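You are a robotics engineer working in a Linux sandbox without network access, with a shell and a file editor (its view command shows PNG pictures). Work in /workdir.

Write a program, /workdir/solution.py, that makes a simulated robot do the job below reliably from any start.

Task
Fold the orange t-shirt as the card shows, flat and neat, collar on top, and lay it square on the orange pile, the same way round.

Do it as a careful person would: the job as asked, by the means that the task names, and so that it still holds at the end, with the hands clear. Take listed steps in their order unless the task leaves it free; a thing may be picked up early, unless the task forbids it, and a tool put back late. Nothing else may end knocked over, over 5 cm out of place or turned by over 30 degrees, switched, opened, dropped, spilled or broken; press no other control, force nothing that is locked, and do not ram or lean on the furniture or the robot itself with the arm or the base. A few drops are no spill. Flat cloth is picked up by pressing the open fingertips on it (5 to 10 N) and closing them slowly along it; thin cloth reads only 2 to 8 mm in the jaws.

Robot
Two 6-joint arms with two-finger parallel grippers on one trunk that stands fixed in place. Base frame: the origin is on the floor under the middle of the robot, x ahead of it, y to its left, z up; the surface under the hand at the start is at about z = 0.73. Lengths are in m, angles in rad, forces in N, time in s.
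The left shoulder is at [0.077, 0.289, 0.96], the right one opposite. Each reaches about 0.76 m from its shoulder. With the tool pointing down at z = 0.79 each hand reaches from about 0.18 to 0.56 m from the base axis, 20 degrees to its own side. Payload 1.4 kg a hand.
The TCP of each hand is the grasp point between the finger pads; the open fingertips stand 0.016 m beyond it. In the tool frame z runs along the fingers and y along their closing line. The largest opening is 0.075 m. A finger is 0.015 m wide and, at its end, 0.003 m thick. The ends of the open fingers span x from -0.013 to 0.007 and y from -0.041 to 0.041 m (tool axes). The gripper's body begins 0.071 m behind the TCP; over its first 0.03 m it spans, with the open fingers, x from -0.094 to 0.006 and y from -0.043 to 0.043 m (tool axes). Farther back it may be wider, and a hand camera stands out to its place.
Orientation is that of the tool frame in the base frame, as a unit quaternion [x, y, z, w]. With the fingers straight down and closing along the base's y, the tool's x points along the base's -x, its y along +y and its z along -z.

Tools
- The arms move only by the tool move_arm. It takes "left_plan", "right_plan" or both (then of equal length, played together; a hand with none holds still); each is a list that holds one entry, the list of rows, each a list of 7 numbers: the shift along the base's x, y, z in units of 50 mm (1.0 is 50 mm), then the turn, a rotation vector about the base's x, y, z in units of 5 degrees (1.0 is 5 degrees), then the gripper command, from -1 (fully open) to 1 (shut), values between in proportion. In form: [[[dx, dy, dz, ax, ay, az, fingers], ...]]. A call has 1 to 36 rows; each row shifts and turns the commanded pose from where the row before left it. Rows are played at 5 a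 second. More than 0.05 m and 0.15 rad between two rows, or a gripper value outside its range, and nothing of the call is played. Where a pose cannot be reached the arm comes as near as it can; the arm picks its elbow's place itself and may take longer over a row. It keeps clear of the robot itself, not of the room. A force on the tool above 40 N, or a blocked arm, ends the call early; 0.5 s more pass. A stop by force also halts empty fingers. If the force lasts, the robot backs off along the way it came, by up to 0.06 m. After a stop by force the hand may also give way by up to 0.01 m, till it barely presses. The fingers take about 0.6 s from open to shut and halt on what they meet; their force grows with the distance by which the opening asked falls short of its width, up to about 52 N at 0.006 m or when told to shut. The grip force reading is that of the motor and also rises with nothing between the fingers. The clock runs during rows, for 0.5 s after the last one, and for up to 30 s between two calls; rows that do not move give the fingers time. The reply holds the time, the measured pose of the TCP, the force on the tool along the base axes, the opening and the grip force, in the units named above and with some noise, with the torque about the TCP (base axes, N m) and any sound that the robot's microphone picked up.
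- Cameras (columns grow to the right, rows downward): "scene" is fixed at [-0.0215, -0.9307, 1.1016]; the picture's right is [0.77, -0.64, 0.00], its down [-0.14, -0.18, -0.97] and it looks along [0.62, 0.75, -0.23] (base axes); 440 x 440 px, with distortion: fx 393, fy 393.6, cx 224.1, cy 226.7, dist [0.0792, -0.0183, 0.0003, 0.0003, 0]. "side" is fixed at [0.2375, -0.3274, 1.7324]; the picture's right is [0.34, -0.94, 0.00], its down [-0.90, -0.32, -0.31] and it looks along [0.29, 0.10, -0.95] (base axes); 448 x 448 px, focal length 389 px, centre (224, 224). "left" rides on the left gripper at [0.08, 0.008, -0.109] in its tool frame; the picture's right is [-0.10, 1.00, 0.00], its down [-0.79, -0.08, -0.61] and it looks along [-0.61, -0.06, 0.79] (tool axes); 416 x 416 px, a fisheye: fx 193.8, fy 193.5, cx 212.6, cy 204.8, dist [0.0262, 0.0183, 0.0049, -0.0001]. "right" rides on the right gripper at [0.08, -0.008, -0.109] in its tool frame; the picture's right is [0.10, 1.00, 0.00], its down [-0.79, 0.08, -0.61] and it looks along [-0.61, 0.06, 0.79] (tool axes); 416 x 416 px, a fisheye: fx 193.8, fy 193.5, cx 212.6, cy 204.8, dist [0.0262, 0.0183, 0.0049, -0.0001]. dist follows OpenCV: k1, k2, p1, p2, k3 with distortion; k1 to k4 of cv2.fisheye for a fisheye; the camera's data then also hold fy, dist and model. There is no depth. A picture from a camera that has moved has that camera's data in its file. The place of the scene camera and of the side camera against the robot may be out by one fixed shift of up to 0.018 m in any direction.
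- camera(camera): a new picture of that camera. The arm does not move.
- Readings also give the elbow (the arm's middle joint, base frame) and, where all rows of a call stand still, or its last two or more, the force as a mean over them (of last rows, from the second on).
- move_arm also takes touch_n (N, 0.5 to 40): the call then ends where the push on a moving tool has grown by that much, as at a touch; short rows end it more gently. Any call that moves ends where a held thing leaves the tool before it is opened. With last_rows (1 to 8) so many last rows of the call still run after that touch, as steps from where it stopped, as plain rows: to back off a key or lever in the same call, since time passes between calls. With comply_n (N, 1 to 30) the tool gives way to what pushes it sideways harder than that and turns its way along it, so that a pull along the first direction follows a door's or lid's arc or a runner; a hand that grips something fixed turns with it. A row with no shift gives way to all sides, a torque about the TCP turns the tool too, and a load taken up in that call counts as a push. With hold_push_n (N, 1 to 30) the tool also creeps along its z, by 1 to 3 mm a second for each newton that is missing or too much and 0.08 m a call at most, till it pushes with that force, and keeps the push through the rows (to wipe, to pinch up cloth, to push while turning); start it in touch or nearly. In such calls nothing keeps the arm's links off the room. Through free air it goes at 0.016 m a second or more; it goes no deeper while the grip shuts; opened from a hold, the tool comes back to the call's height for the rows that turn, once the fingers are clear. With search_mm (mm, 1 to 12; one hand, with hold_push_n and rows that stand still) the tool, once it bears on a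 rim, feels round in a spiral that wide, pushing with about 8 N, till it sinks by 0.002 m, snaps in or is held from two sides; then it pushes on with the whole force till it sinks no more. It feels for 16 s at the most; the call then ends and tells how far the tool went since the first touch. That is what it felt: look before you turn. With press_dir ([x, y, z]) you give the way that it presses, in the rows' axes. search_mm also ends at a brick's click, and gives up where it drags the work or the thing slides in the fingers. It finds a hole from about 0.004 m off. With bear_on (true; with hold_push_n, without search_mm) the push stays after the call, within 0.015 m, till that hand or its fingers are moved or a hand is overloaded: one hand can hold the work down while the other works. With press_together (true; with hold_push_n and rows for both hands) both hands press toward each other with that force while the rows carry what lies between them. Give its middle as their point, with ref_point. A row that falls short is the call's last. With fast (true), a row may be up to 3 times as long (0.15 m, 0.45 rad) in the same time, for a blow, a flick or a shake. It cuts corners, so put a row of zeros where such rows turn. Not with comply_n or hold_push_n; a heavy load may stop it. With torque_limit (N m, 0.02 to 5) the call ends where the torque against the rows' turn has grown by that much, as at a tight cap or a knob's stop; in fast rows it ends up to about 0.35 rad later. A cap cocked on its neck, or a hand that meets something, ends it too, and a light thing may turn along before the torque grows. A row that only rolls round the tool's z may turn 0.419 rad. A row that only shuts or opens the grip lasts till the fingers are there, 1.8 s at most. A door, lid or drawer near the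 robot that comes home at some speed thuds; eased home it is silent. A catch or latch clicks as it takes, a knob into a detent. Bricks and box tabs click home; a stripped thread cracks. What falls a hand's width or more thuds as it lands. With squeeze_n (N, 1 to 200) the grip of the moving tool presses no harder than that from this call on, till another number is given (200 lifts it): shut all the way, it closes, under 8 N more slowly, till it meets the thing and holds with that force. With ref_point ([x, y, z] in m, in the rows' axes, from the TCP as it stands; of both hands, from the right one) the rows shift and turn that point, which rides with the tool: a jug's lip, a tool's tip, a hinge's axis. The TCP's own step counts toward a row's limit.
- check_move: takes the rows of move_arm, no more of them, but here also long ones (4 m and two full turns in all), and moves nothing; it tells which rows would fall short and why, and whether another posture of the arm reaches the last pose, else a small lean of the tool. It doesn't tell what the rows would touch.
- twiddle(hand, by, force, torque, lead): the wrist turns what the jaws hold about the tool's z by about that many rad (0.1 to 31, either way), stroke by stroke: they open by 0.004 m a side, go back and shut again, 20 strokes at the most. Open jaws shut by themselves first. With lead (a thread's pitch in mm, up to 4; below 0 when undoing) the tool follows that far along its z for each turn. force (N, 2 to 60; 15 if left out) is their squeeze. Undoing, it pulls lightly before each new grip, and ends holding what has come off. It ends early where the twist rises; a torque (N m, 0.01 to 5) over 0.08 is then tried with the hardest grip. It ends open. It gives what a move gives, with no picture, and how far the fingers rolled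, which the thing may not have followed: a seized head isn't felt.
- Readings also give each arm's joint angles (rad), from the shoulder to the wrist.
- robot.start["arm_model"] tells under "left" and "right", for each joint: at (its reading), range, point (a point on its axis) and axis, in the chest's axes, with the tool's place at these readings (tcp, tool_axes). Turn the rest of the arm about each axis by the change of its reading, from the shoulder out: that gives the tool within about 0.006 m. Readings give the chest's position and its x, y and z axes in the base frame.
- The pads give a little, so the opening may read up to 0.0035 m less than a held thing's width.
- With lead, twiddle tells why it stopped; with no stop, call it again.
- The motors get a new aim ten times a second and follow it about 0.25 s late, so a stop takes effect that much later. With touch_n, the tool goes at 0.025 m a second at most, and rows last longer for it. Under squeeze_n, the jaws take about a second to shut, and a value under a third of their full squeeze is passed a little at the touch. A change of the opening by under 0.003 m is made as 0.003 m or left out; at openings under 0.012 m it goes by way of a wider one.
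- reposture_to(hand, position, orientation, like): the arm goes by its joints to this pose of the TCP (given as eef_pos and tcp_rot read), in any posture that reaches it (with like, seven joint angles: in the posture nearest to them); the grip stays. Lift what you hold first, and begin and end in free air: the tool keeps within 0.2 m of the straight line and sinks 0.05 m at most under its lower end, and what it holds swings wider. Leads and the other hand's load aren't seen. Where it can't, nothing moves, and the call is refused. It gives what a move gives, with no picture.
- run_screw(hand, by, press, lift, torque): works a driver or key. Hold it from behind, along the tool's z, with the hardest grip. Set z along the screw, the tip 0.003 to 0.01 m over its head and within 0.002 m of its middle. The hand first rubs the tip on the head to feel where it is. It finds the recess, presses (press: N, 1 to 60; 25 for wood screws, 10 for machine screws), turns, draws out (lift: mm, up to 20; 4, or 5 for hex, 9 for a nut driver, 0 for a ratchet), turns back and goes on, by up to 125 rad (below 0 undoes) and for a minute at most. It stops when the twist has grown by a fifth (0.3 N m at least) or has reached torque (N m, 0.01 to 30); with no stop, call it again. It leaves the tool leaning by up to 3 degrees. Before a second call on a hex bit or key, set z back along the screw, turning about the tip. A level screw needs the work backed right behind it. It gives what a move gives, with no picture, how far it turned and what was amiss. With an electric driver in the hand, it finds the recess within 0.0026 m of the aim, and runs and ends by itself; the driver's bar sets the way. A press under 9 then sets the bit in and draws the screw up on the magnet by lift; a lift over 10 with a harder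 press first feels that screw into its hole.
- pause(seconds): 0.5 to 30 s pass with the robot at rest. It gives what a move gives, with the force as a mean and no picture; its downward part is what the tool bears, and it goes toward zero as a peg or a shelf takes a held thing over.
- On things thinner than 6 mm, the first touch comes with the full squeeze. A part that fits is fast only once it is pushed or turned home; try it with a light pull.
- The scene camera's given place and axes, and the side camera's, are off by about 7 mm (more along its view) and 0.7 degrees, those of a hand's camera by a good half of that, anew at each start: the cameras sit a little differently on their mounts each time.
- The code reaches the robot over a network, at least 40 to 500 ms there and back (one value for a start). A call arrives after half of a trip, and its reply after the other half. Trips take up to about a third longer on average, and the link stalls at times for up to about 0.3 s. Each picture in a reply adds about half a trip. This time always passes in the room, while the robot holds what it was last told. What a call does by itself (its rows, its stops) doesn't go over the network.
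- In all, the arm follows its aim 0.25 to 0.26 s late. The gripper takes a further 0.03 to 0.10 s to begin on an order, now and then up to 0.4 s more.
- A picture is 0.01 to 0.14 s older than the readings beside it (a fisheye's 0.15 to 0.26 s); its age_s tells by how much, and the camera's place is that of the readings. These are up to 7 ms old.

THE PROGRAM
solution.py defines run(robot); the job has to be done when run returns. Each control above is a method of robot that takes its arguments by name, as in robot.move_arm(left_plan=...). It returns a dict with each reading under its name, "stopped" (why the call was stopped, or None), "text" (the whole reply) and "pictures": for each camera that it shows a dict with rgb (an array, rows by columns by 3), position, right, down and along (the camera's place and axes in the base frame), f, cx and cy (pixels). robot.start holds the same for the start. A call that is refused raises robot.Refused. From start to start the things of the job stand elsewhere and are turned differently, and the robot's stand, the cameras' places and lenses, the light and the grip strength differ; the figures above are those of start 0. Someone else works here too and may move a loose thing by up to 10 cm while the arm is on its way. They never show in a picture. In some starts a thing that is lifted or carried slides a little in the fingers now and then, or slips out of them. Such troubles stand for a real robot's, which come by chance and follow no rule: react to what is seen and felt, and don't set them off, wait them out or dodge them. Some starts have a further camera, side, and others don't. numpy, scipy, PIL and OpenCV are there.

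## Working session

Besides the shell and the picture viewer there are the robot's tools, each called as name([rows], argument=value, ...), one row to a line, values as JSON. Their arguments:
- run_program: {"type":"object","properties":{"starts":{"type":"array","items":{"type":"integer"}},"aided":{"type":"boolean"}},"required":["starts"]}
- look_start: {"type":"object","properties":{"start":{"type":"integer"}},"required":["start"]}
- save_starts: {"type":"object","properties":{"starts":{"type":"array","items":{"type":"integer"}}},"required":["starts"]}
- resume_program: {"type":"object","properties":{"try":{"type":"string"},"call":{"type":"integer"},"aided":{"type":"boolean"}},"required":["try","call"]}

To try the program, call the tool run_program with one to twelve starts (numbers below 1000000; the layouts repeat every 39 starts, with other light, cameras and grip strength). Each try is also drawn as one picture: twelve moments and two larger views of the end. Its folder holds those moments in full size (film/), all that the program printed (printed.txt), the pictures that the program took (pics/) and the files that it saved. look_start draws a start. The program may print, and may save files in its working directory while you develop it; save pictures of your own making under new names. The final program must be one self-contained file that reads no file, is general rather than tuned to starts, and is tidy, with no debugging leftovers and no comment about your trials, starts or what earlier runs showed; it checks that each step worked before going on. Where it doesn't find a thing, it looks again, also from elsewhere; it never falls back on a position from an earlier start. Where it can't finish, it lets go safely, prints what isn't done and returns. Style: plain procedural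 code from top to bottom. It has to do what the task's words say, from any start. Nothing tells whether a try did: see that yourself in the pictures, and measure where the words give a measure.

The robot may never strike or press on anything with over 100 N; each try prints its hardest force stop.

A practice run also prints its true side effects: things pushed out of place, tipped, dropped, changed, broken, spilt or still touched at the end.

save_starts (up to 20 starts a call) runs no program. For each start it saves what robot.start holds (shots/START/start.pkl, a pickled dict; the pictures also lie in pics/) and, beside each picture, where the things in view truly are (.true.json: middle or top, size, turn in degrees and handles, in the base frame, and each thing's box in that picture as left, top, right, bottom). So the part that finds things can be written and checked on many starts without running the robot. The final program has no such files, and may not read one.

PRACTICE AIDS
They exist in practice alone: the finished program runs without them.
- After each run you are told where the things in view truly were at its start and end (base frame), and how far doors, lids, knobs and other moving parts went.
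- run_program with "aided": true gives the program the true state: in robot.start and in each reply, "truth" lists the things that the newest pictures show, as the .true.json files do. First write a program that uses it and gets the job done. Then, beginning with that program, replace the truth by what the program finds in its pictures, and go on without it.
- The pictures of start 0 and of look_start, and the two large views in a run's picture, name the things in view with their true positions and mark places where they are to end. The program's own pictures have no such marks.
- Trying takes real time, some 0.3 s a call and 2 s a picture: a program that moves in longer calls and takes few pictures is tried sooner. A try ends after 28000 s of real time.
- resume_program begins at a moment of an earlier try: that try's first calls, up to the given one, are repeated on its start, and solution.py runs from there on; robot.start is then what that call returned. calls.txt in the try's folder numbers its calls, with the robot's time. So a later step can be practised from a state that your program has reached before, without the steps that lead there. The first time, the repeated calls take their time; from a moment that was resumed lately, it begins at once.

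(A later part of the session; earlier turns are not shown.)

```bash
cd /workdir; cat src/b_hands.py; cat dev/harness.py; cat dev/e6.py
```

```text
# ---------------------------------------------------------------- looking and handling

def at_height(xy, z):
    return np.array([xy[0], xy[1], z])


def facing(hand, lean=0.0, yaw=0.0):
    """Closing along x with the camera outboard, leaning toward the other hand, then turned by yaw (degrees)."""
    return tool(yaw - 90 * SIDE[hand], lean, yaw - 90 * SIDE[hand])


def level(hand, xy, R, z=TABLE + CLOTH):
    """R, tilted about its closing line as far as it takes to reach a place with both fingertips level."""
    return reachable(hand, at_height(xy, z), R, [R[:, 1], -R[:, 1]])


def survey():
    """Look at the flat shirt from many postures and learn the arms' errors from its outline."""
    move({hand: [((0.36, 0.17 * SIDE[hand], 0.99), tool(0, 10), WIDEST)] for hand in HANDS}, rest=3)
    views = take(*HANDS)
    frame, cover = spot(views, OUTLINE, np.radians(np.arange(-180, 180, 6)))
    middle = np.clip(placed(frame, [0.25, 0])[1], -0.1, 0.1)
    for x, y, z, yaw, tilt, toward in ((0.31, 0.12, 0.84, 0, 0, 0), (0.43, 0.16, 0.86, 45, 12, -20),
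                                      (0.56, 0.17, 1.05, 0, 50, -10), (0.58, 0.13, 0.86, -15, 35, -15),
                                      (0.46, 0.24, 0.88, -45, 0, 0), (0.31, 0.17, 0.87, -95, 0, 0),
                                      (0.42, 0.19, 0.97, -90, 15, -90)):
        move({hand: [((x, middle + s * y, z), tool(s * yaw, tilt, s * toward))] for hand, s in SIDE.items()}, rest=3)
        views += take(*HANDS)
    frame, misses = calibrate(views, frame)
    note('survey', frame, cover, np.round(np.array(misses) * 1e3, 1), *[S.error[h] for h in HANDS])
    return frame, views


def raised(hand, z=0.82):
    """A waypoint straight above the fingertips."""
    return at_height(where(hand)[0], max(where(hand)[0][2], z)), None, None, 0


def look(centre):
    """Pictures of both hands from above a place on the table."""
    x = np.clip(centre[0], 0.3, 0.5)
    move({hand: [raised(hand), ((x, centre[1] + 0.19 * s, 0.97), facing(hand, 15), WIDEST)] for hand, s in SIDE.items()},
         speed=0.24, rest=3)
    return take(*HANDS)


def touch_down(grips, opening, push):
    """Set the fingertips down at their (place, orientation) and press."""
    move({hand: [(tip + 0.08 * UP, R, opening, 0), (tip + 0.035 * UP,), (tip + 0.018 * UP,), (tip + 0.013 * UP,)]
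          for hand, (tip, R) in grips.items()}, rest=1)
    settle(grips, 0.004, 1)
    move({hand: [(tip + 0.006 * UP,), (tip,), (None, None, None, push)] for hand, (tip, R) in grips.items()}, rest=1)


def holding(hands):
    return all(width(hand) > 0.0012 for hand in hands)


def pinch(grips, opening, push=7):
    """Press the open fingertips on the cloth, close them slowly along it and lift; tell whether all hands hold it."""
    touch_down(grips, opening, push)
    note('DOWN', [(h, np.round((where(h)[0] - grips[h][0]) * 1e3).tolist()) for h in grips])
    for openings in ([*np.linspace(opening, 0, 6)[1:], 0, 0], [0, 0], [0, 0]):
        play({hand: [(S.aim[hand][0] - 0.0004 * (k % 2) * UP, S.aim[hand][1], w) for k, w in enumerate(openings, 1)]
              for hand in grips})
        if all(S.now[hand + '_finger_force'] > 25 for hand in grips):
            break
    note('PINCH', [(h, np.round((where(h)[0] - grips[h][0]) * 1e3).tolist(), width(h), S.now[h + '_finger_force']) for h in grips])
    move({hand: [(where(hand)[0] + 0.004 * UP, None, 0, 0), (where(hand)[0] + 0.018 * UP,)] for hand in grips}, rest=1)
    return holding(grips)


def let_go(hands, opening=0.04, drift=(0, 0, 0)):
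    """Open the fingers where they stand, drifting a little, and lift them clear."""
    move({hand: [(S.goal[hand][0] + t * np.array(drift) + z * UP, None, opening, 0)
                 for t, z in ((0.1, 0.0005), (0.4, 0.001), (0.7, 0.0015), (1, 0.002), (1, 0.07))] for hand in hands}, speed=0.18)


def frame_at(centre, angle, local_centre):
    return np.r_[np.asarray(centre) - spin2(angle) @ local_centre, angle]


def slide(frame, middle, stops, spots, z):
    """Slide the cloth under shut fingertips at its spots (place, orientation), its middle going through stops."""
    touch_down({hand: (at_height(placed(frame, spot), z), R) for hand, (spot, R) in spots.items()}, 0, 4)
    last, paths = np.r_[placed(frame, middle), frame[2]], {hand: [] for hand in spots}
    for stop in np.array(stops):
        count = int(np.ceil(abs(stop[2] - last[2]) / 0.125 + 0.001))
        for x, y, angle in np.linspace(last, stop, count + 1)[1:]:
            for hand, (spot, R) in spots.items():
                place = placed(frame_at((x, y), angle, middle), spot)
                paths[hand].append((at_height(place, z), turn((angle - frame[2]) * UP) @ R))
        last = stop
    move(paths, speed=0.18, rest=1)
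    move({hand: [(at_height(where(hand)[0], z + 0.005), None, None, 0), (at_height(where(hand)[0], z + 0.05),)]
          for hand in spots})
    return frame_at(last[:2], last[2], middle)


def locate(views, outline, guess, z=TABLE + CLOTH):
    """The frame of an outline that should lie near a guess, how well it covers the cloth, and the cloth's rim."""
    centre = placed(guess, (outline.min(0) + outline.max(0)) / 2)
    frame, cover = spot(views, outline, guess[2] + np.radians(np.arange(-40, 41, 4)), z,
                        lambda xy: np.linalg.norm(xy - centre, axis=-1) < 0.15)
    points = rim_of(views, z)
    return refine(points, outline, frame), cover, points


def crossing(one, other):
    """Where two lines, each given by two points, cross."""
    return one[0] + np.linalg.solve(np.array([one[1] - one[0], other[0] - other[1]]).T, other[0] - one[0])[0] * (one[1] - one[0])


# ---- dev harness
import os,re,time,pickle,builtins
np.set_printoptions(precision=4,suppress=True,linewidth=220)
LOG=open('log.txt','w');T0=time.time()
_m=re.search(r'start(\d+)',os.getcwd());START=int(_m.group(1)) if _m else -1
def note(*a): builtins.print(*a,file=LOG,flush=True)
REC=[]
def trace(steps):
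    REC.append((dict(S.aim),{k:v for k,v in S.now.items() if k not in('pictures','truth')}));pickle.dump(REC,open('rec.pkl','wb'))
    r=S.now;notes=[l[:200] for l in r['text'].split('\n') if 'reach' in l or 'sound' in l.lower() or 'short' in l]
    note('  t=%.1f w=%.0f'%(r['time'],time.time()-T0),*['%s %s err%s F%s w%.4f'%(h[0],where(h)[0],np.round((where(h)[0]-S.goal[h][0])*1e3).astype(int),np.round(r[h+'_force']).astype(int),r[h+'_grip_width']) for h in steps],r['stopped'] or '',*notes)
NPIC=[0]
def save(name,im):
    NPIC[0]+=1;cv2.imwrite('v%02d_%s.jpg'%(NPIC[0],name),im[:,:,::-1],[1,92])
def composite(views,z=TABLE+CLOTH,x=(0.1,0.8),y=(-0.6,0.5),res=0.0015,marks=()):
    xy=grid(x[0],x[1],y[0],y[1],res)[::-1,::-1];P=np.concatenate([xy,np.full(xy.shape[:2]+(1,),z)],-1)
    tot=np.zeros(xy.shape[:2]+(3,));W=np.zeros(xy.shape[:2])
    for v in views:
        d=P-eye(v)[0];w=(1.0001-sample(v,v.hidden.astype(np.float32),P))*(d[...,2]/(d**2).sum(-1))**8
        tot+=w[...,None]*sample(v,v.picture['rgb'],P);W+=w
    im=(tot/W[...,None]).astype(np.uint8).copy();o=im.copy()
    px=lambda p:(int(round((xy[0,0,1]-p[1])/res)),int(round((xy[0,0,0]-p[0])/res)))
    for g in np.arange(-1,1,0.1):
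        cv2.line(o,px((g,1)),px((g,-1)),(0,255,255),1);cv2.line(o,px((0,g)),px((1,g)),(0,255,255),1)
    im=cv2.addWeighted(im,0.8,o,0.2,0)
    for g in np.arange(-1,1,0.1):
        cv2.putText(im,'%.1f'%g,(2,px((g,0))[1]),0,0.4,(0,0,255),1);cv2.putText(im,'%.1f'%g,(px((0,g))[0],12),0,0.4,(0,0,255),1)
    for m in marks:
        m=np.atleast_2d(m)
        if len(m)==1: cv2.circle(im,px(m[0]),3,(0,255,0),1)
        else: cv2.polylines(im,[np.array([px(p) for p in m])],True,(0,0,255),1)
    return im
def snap(name,*cams):
    for c in cams:
        try: r=S.robot.camera(camera=c)
        except Exception as e: continue
        save(name+'_'+c,r['pictures'][c]['rgb'])
    truth(r)
def truth(r):
    for t in r.get('truth',[]):
        if t['name']=='orange t-shirt': note('   truth',t['own_corners'],'neck',t['neck'],'top',t['top_z'],'open',t['lies_open'],{k:v for k,v in t.items() if k not in('name','centre','corners','own_corners','neck','top_z','lies_open','box')})
def overview(name,c=(0.45,0),**k):
    V=look(c);save(name,composite(V,**k));return V
DRY=False
def seq(*W): return {h:[w[h] for w in W] for h in W[0]}
HALF_WIDTH=0.103
def cut(outline,lo,hi):
    return np.c_[outline[:,0],np.clip(outline[:,1],lo,hi)]
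def folded(lo,hi):
    pts=[(0,min(hi,0.182))]+[p for p in OUTLINE if lo<p[1]<hi and p[0]>0.01]+[(0,max(lo,-0.182))]
    if hi<0.18: pts.insert(1,(0.474,hi))
    if lo>-0.18: pts.insert(-1,(0.474,lo))
    return np.array(pts)
def rect(u0,u1,w): return np.array([(u0,w),(u1,w),(u1,-w),(u0,-w)])
PILE=rect(-0.1145,0.1145,0.102)
def line(pts,a,b,gate=0.03):
    e=None if DRY else edge(pts,a,b,gate)
    if e is None and not DRY: note('NOEDGE',a,b)
    return np.array([a,b],float) if e is None else e
def see(name,outline,guess,z=TABLE+CLOTH):
    mid=(outline.min(0)+outline.max(0))/2
    V=look(placed(guess,mid))
    if DRY: return guess,None
    f,cover,pts=locate(V,outline,guess,z);note('SEE',name,'guess',guess,'found',f,'cover %.2f'%cover)
    c=placed(f,mid);r=0.33 if len(outline)>4 else 0.2
    save(name,composite(V,z,x=(c[0]-r,c[0]+r),y=(c[1]-r,c[1]+r),res=r/250,marks=[placed(f,outline)]));snap(name,'scene')
    pts=local_to(f,pts);return f,pts[np.abs(outline_distance(outline,pts))<0.06]
def pile_views(pile):
    V=[]
    for d,yaw in(((0.06,0),0),((0.0,-0.06),-90)):
        p=at_height(pile[:2]+d,0.985)
        move({'right':[raised('right',0.9),(p,tool(yaw,0),WIDEST)]},rest=3);V+=take('right')
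    return V
def run(robot):
    begin(robot)
    K={9:(.03,.004,0),12:(.04,.004,0),14:(.04,-.012,0),8:(.05,-.015,0),15:(.05,.004,0),19:(.03,.004,1),
       0:(.04,.004,1),10:(.04,-.012,1),3:(.05,-.015,1),11:(.035,-.003,1),1:(.035,-.003,0),16:(.04,.004,0)}[START]
    wH=0.035 if START in(9,14,15,0,3,1) else 0.045
    frame,views=survey();c0=frame[1];h0=frame[0]
    if DRY: pile=DRYPILE
    else:
        pile,cover=spot(views,PILE,np.radians(np.arange(-44,45,4)),0.76,lambda xy:outline_distance(OUTLINE,local_to(frame,xy.reshape(-1,2))).reshape(xy.shape[:2])>0.08);note('pile0',pile,cover)
    q=-np.pi/2;yc=min(c0+0.095,0.18)
    g=slide(frame,(0.25,0),[(0.47,c0+0.085,q*0.3),(0.475,c0+0.09,q*0.7),(0.475,yc,q-0.07)],{'left':((0.11,0.14),tool(0)),'right':((0.39,-0.15),tool(90))},0.733)
    f,pts=see('turned',OUTLINE,g)
    vA=-0.112
    uh=crossing(line(pts,(0,-0.16),(0,0.0),0.02),np.array([(0,vA),(1,vA)]))[0];us=crossing(line(pts,(0.486,-0.078),(0.451,-0.169),0.02),np.array([(0,vA),(1,vA)]))[0]
    note('ends',uh,us)
    if not pinch({h:(at_height(placed(f,[u,vA]),0.733),facing(h)) for h,u in(('left',uh+0.012),('right',us-0.014))},0.04): note('MISSED A')
    yy=np.linalg.norm((where('left')[0]-where('right')[0])[:2])/2+0.003;xp=placed(f,[0.25,vA])[0]
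    def wp(x,z,tilt,*r): return {h:((x,yc+0.013+s*yy,z),tool(-s*90,tilt),*r) for h,s in SIDE.items()}
    move(seq(wp(xp,0.79,0,0,0),wp(xp+0.02,0.95,10),wp(0.33,1.09,28),wp(0.29,1.14,33),wp(0.27,1.15,35),wp(0.262,1.15,35)),speed=0.18,rest=10);snap('hang','scene')
    move(seq(wp(0.27,1.125,32),wp(0.34,1.075,25),wp(0.50,0.93,15),wp(0.62,0.81,27),wp(0.66,0.757,33),wp(0.665,0.75,34)),speed=0.2)
    let_go(HANDS,0.03)
    f,pts=see('flipped',folded(-1,0.105),frame_at((0.68-0.105,yc),q,(0.25,0)))
    A=line(pts,(0.04,0.105),(0.42,0.105));B=line(pts,(0.02,-0.182),(0.26,-0.182),0.04);Hm=line(pts,(0,-0.16),(0,0.08))
    if DRY: tip=np.array([0.383,-0.285])
    else:
        near=pts[np.linalg.norm(pts-[0.37,-0.27],axis=1)<0.07];sc=near@[0.236,-0.972];tip=near[sc>sc.max()-0.003].mean(0)
    corner=crossing(B,Hm);note('foldA',A.ravel(),'sideB',B.ravel(),'hem',Hm.ravel(),'tip',tip)
    wB=0.03
    P={'left':corner+[0.013,0.004+wB/2],'right':tip+[-0.005,0.013+wB/2]}
    Lb={h:crossing(A,np.array([(P[h][0],0),(P[h][0],1)]))[1]-2*HALF_WIDTH for h in HANDS}
    full={'left':abs(P['left'][1]),'right':max(abs(P['right'][1]),0.252)}
    G={h:(at_height(placed(f,P[h]),0.733),facing(h,0,np.degrees(f[2]-q))) for h in HANDS}
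    if not pinch(G,wB): note('MISSED B')
    def pt(h,t,z):
        r=full[h]+Lb[h];end=np.array([P[h][0] if h=='left' else 0.372,Lb[h]+r-wB/2-0.016])
        return at_height(placed(f,P[h]+t*(end-P[h])),0.733+z[0]+z[1]*r)
    move({h:[(pt(h,0.08,(0.015,0.2)),None,0,0),(pt(h,0.3,(0.005,0.65)),),(pt(h,0.55,(0.005,0.75)),),(pt(h,0.8,(0.015,0.5)),),(pt(h,1,(0.026,0)),turn(np.radians(20)*np.array([0,1,0]))@G[h][1])] for h in HANDS},speed=0.15,rest=1)
    let_go(HANDS,0.04,(0.008,0,0));O=folded(-HALF_WIDTH,HALF_WIDTH)
    f,pts=see('sides',O,f,0.737)
    note('edges',line(pts,(0.04,0.103),(0.44,0.103)).ravel(),line(pts,(0.04,-0.103),(0.44,-0.103)).ravel())
    cF=np.clip(c0-0.01,-0.04,0.06)
    g=slide(f,(0.25,0),[(0.49,(yc+cF)/2+0.01,q/2),(0.48,cF,0.05)],{'left':((0.06,0.065),tool(-90)),'right':((0.42,-0.065),tool(0))},0.737)
    f,pts=see('strip',O,g,0.737)
    El,Er,Hm,Nk=line(pts,(0.02,0.103),(0.44,0.103)),line(pts,(0.02,-0.103),(0.44,-0.103)),line(pts,(0,-0.08),(0,0.08)),line(pts,(0.485,-0.03),(0.485,0.03),0.02)
    note('strip',El.ravel(),Er.ravel(),Hm.ravel(),Nk.ravel())
    yaw=np.degrees(f[2]);C={'left':crossing(El,Hm),'right':crossing(Er,Hm)};neck=Nk[:,0].mean()
    if not pinch({h:(at_height(placed(f,C[h]+[wH/2,-s*0.016]),0.736),facing(h,33,yaw)) for h,s in SIDE.items()},wH,6): note('MISSED H')
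    half=np.linalg.norm((where('left')[0]-where('right')[0])[:2])/2+0.002;v0=(C['left'][1]+C['right'][1])/2;v1=(El[1,1]+Er[1,1])/2
    end=neck-wH/2-0.016
    def wp(t,z,tilt,*r): return {h:(at_height(placed(f,[0.02+t*(end-0.02),v0+t*(v1-v0)+s*half]),z),turn(np.radians(-tilt)*np.array([0,1,0]))@facing(h,33,yaw),*r) for h,s in SIDE.items()}
    move(seq(wp(0.06,0.78,0,0,0),wp(0.3,0.87,0),wp(0.57,0.905,5),wp(0.84,0.85,30),wp(1,0.778,45)),speed=0.17,rest=1)
    let_go(HANDS,0.04,(0.006,0,0))
    O=rect(0,0.238,0.105)
    def packet(name,g):
        f,pts=see(name,O,g,0.741)
        E=[line(pts,O[i]*.85+O[(i+1)%4]*.15,O[i]*.15+O[(i+1)%4]*.85) for i in range(4)];note(name,np.round(E,3).tolist());return f,E
    f,E=packet('packet',np.r_[placed(f,[neck-0.238,v1]),f[2]])
    yP=max(pile[1]+0.30,-0.06);mid=(0.119,0);a0=f[2];c=placed(f,mid)
    def spots(f,first):
        out={}
        for h,s in SIDE.items():
            d=spin2(np.radians(first))@[0,s*0.092];out[h]=(local_to(f,placed(f,mid)+d),facing(h,25,first-15))
        return out
    f=slide(f,mid,[(0.44,(c[1]+yP)/2,a0-0.15),(0.385,yP,a0-np.radians(82))],spots(f,42),0.74)
    f=slide(f,mid,[(0.365,yP,np.radians(-164))],spots(f,42),0.74)
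    f,E=packet('round',f)
    w,inset,rel=K;al=np.degrees(f[2])%360-180
    C={'left':crossing(E[2],E[3]),'right':crossing(E[0],E[3])}
    length=E[1][:,0].mean()-E[3][:,0].mean()
    move({'left':[((0.36,0.25,0.95),facing('left',25,al))]})
    V=pile_views(pile)
    if not DRY:
        pile=refine(rim_of(V,0.76),PILE,pile);note('PILE',pile,np.degrees(pile[2])-90)
        save('pile',composite(V,0.76,x=(pile[0]-.2,pile[0]+.2),y=(pile[1]-.2,pile[1]+.2),res=0.0008,marks=[placed(pile,PILE)]))
    def hold(h,a,l=40): return facing('left',l,a) if h=='left' else tool(a-90,8,a+90)
    move({'right':[(at_height(placed(f,C['right']),0.93),hold('right',al))]})
    if not pinch({h:(at_height(placed(f,C[h]+[inset+w/2,s*(0.016 if h=='left' else 0.022)]),0.738),hold(h,al)) for h,s in SIDE.items()},w,8): note('MISSED F')
    half=np.linalg.norm((where('left')[0]-where('right')[0])[:2])/2+0.002
    F=np.r_[(where('left')[0]+where('right')[0])[:2]/2,np.radians(al)]
    off=local_to(f,F[:2])[1]-(C['left'][1]+C['right'][1])/2
    def wp(fr,u,z,l=40,v=0): return {h:(at_height(placed(fr,[u,v+s*half]),z),hold(h,np.degrees(fr[2]),l),0,0) for h,s in SIDE.items()}
    free=length-inset-w;ue=0.119-free+0.003;zt=0.775+free+0.016;us=0.125
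    T=pile.copy()
    while room('left',wp(T,us-0.005,zt,60,-off)['left'][0],reachable('left',*wp(T,us-0.005,zt,60,-off)['left'][:2]))<0.01: T[1]+=0.005
    note('SHIFT',T[1]-pile[1],'free',free,'half',half,'off',off)
    M=(F+np.r_[placed(T,[us,0]),T[2]])/2
    move(seq(wp(F,-0.01,0.80),wp(F,-0.04,0.90),wp(F,-0.06,0.99,45),wp(F,-0.06,zt+0.04,50)),speed=0.15,rest=2);snap('lifted','scene')
    move(seq(wp(M,-0.01,zt+0.04,55),wp(T,us-0.01,zt+0.035,60,-off+0.03),wp(T,us-0.005,zt+0.03,60,-off+0.008),wp(T,us-0.005,zt+0.028,60,-off)),speed=0.13,rest=6);snap('carry','scene')
    settle(HANDS,0.004,1)
    def lay(t,k,l): return wp(T,us-0.005+t*(ue-us+0.005),0.798+k*(zt-0.798),l,-off)
    move(seq(lay(0.02,1,60),lay(0.27,0.84,60),lay(0.62,0.52,55),lay(0.88,0.2,50),lay(1,0,45)),speed=0.13,rest=1);snap('laid','scene')
    let_go(HANDS,0.06,at_height(spin2(T[2])@[-0.015*rel,0],0))
    move({'left':[(where('left')[0]+[0.05,0.1,0.06],facing('left',45)),((0.36,0.2,0.97),facing('left',25))]})
    def end(name):
        V=pile_views(pile)
        if not DRY: save(name,composite(V,0.778,x=(pile[0]-.2,pile[0]+.2),y=(pile[1]-.2,pile[1]+.2),res=0.0008,marks=[placed(pile,PILE)]));snap(name,'scene')
    end('end')
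    R=level('right',pile[:2],tool(-30),0.779)
    touch_down({'right':(at_height(pile[:2],0.779),R)},WIDEST,4)
    move({'right':[(at_height(pile[:2]+[0,-0.02],0.779),turn(0.1*UP)@R)]},speed=0.05,rest=1)
    end('shifted')
```

```bash
cd /workdir; cat dev/sheet.py; ls runs/011_start9; python3 dev/sheet.py 4 450 $(for s in 9 12 14 8 15 19 0 10 3 11 1 16; do ls runs/011_start$s/v*_packet.jpg; done); cp /tmp/s.png /tmp/s1.png;  python3 dev/sheet.py 4 450 $(for s in 9 12 14 8 15 19 0 10 3 11 1 16; do ls runs/011_start$s/v*_strip.jpg; done); cp /tmp/s.png /tmp/s2.png
```

```text
import sys,cv2,numpy as np,os,re
def sheet(files,out,cols=4,size=480):
    ims=[]
    for f in files:
        im=cv2.imread(f);s=size/im.shape[1];im=cv2.resize(im,None,fx=s,fy=s,interpolation=cv2.INTER_CUBIC if s>1 else cv2.INTER_AREA)[:,:size]
        m=re.search(r'start(\d+)',f);t=(m.group(1)+':' if m else '')+os.path.basename(f)[:-4]
        cv2.putText(im,t,(25,30),0,0.55,(0,0,0),4);cv2.putText(im,t,(25,30),0,0.55,(0,255,255),1);ims.append(im)
    rows=[]
    for i in range(0,len(ims),cols):
        r=ims[i:i+cols];H=max(x.shape[0] for x in r);c=np.zeros((H,size*cols,3),np.uint8)
        for k,x in enumerate(r): c[:x.shape[0],k*size:k*size+x.shape[1]]=x
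        rows.append(c)
    cv2.imwrite(out,np.vstack(rows))
if __name__=='__main__':
    sheet(sys.argv[3:],'/tmp/s.png',int(sys.argv[1]),int(sys.argv[2]))
calls.txt
film
film.png
log.txt
pics
printed.txt
rec.pkl
solution.py
v01_turned.jpg
v02_turned_scene.jpg
v03_hang_scene.jpg
v04_flipped.jpg
v05_flipped_scene.jpg
v06_sides.jpg
v07_sides_scene.jpg
v08_strip.jpg
v09_strip_scene.jpg
v10_packet.jpg
v11_packet_scene.jpg
v12_round.jpg
v13_round_scene.jpg
v14_pile.jpg
v15_lifted_scene.jpg
v16_carry_scene.jpg
v17_laid_scene.jpg
v18_end.jpg
v19_end_scene.jpg
v20_shifted.jpg
v21_shifted_scene.jpg
```

View /tmp/s1.png

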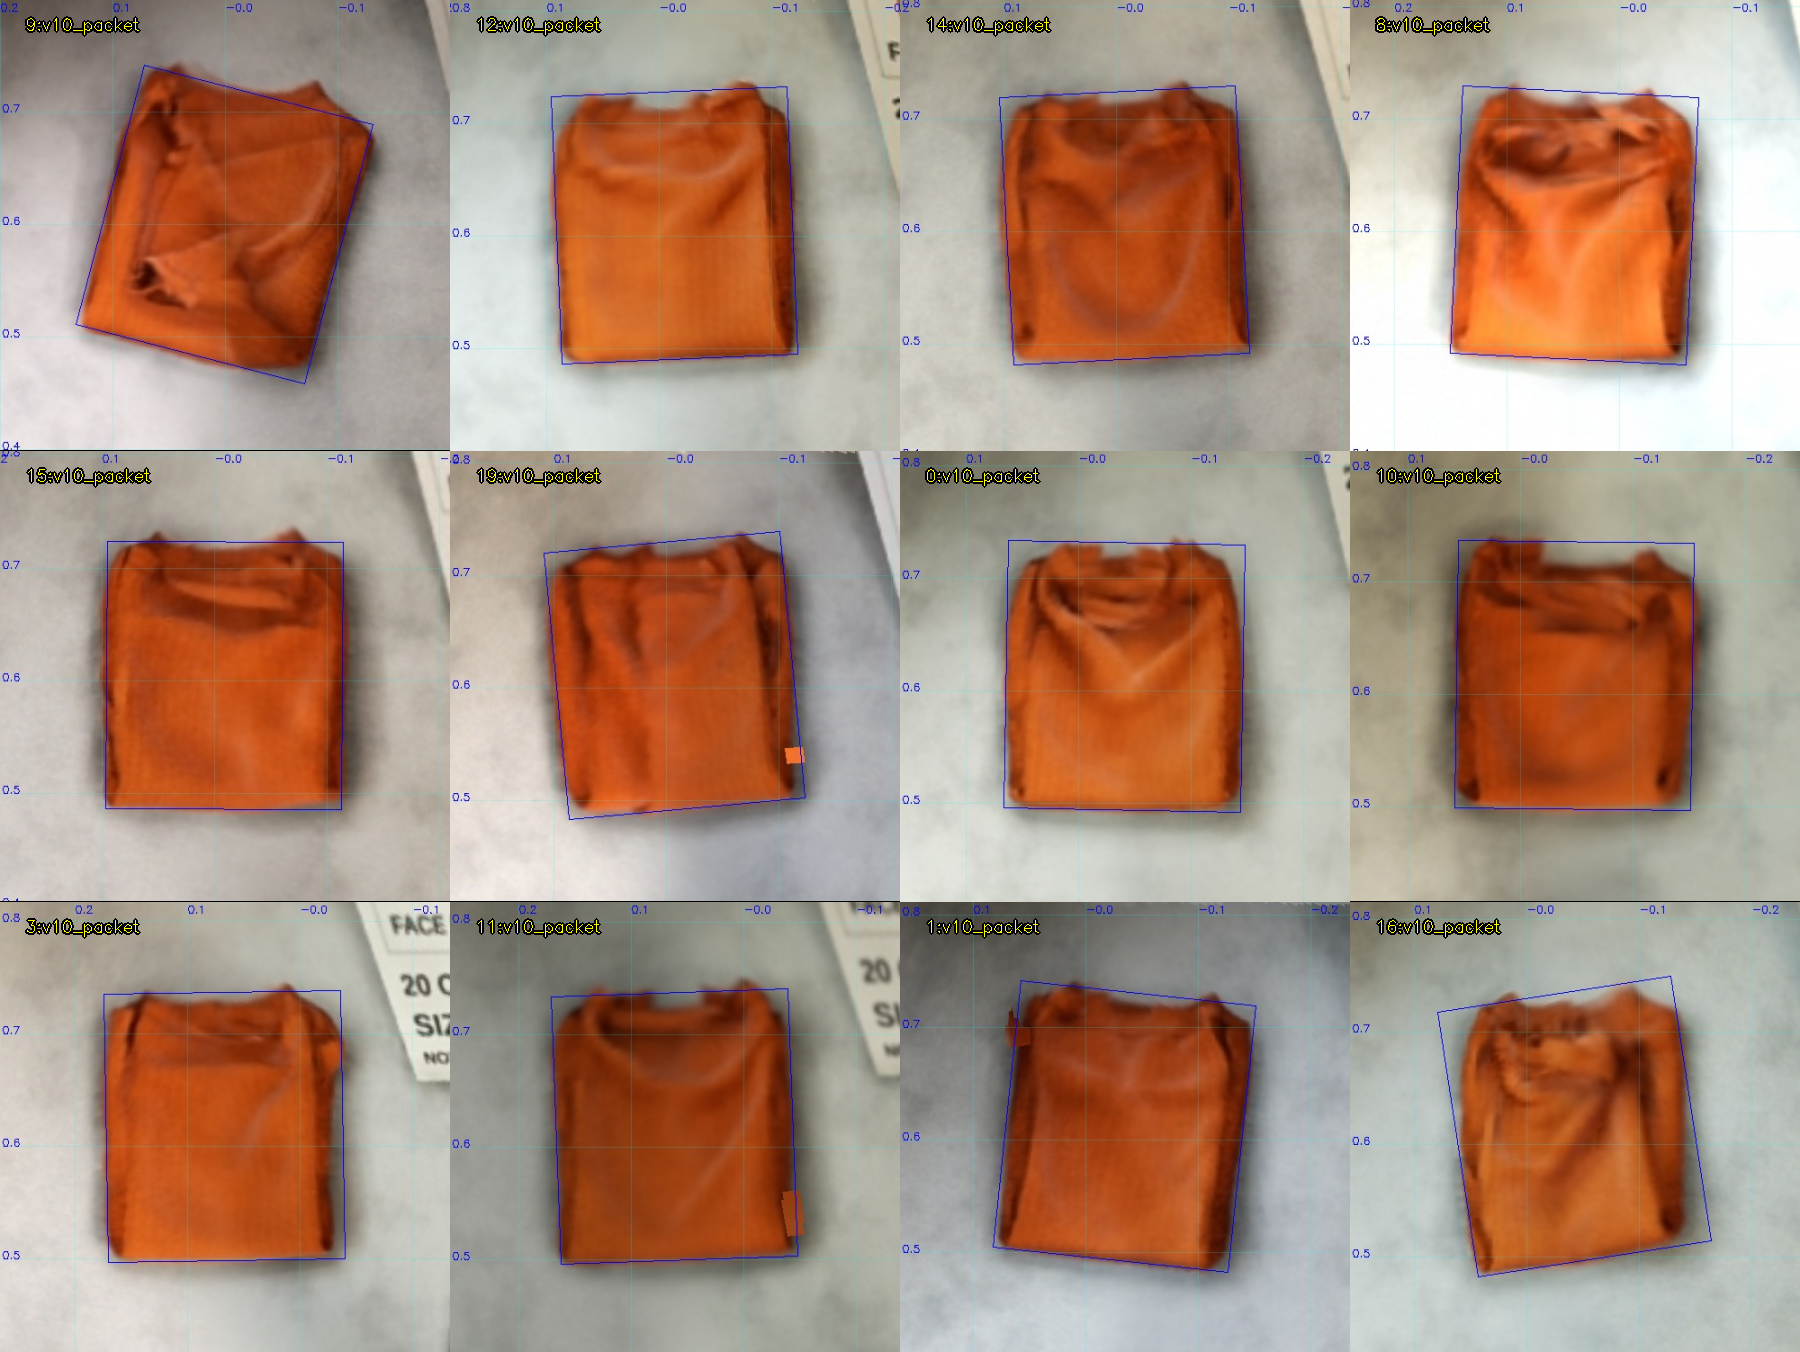

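View /tmp/s2.png

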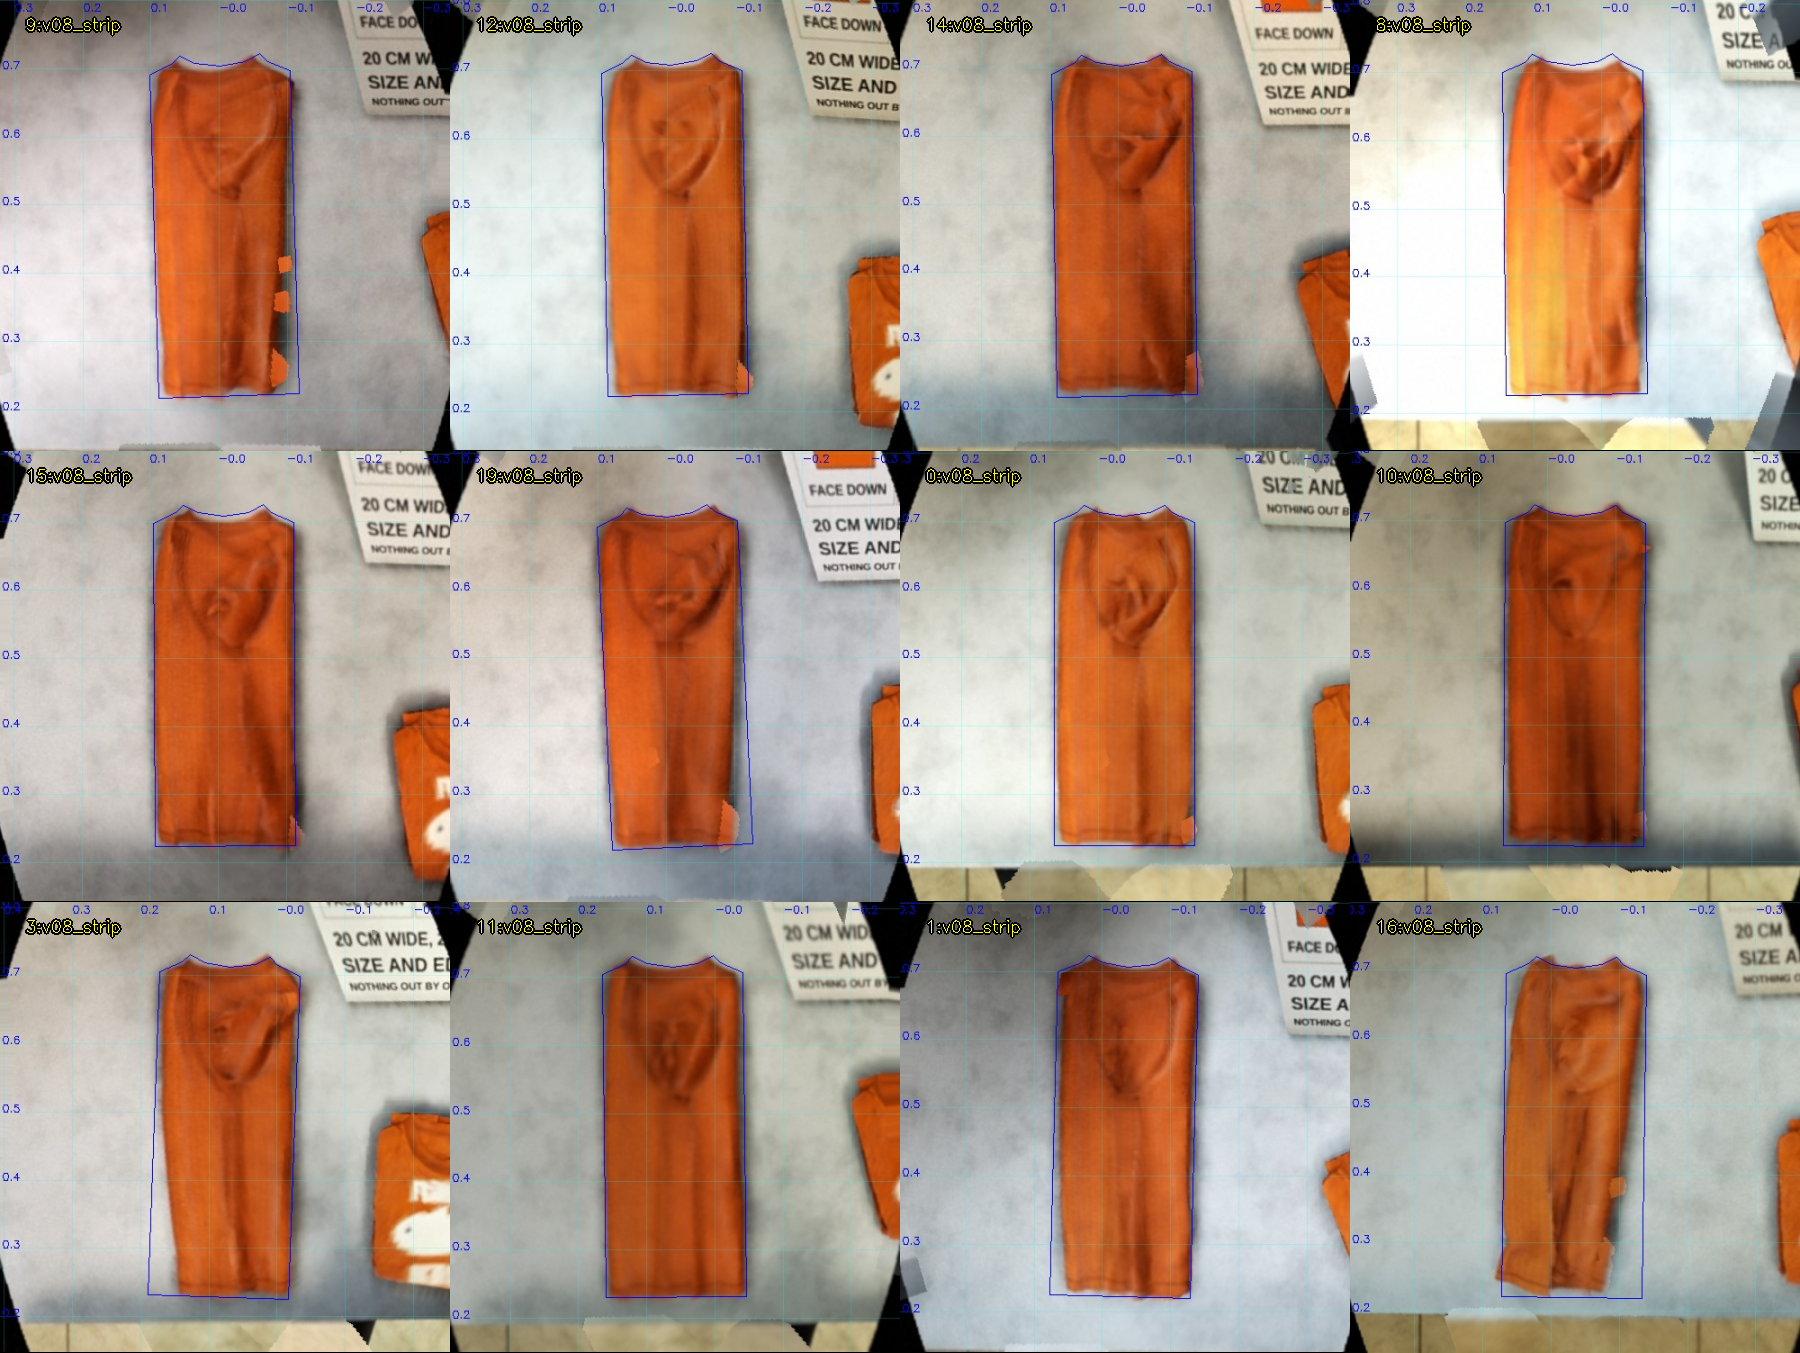

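```bash
cd /workdir; L="9 12 14 8 15 19 0 10 3 11 1 16"; sh(){ python3 dev/sheet.py 4 450 $(for s in $L; do ls runs/011_start$s/v*_$1.jpg; done); cp /tmp/s.png /tmp/$2.png; }; sh flipped s1; sh sides s2; sh end s3; sh shifted s4
```

```text
(no output)
```

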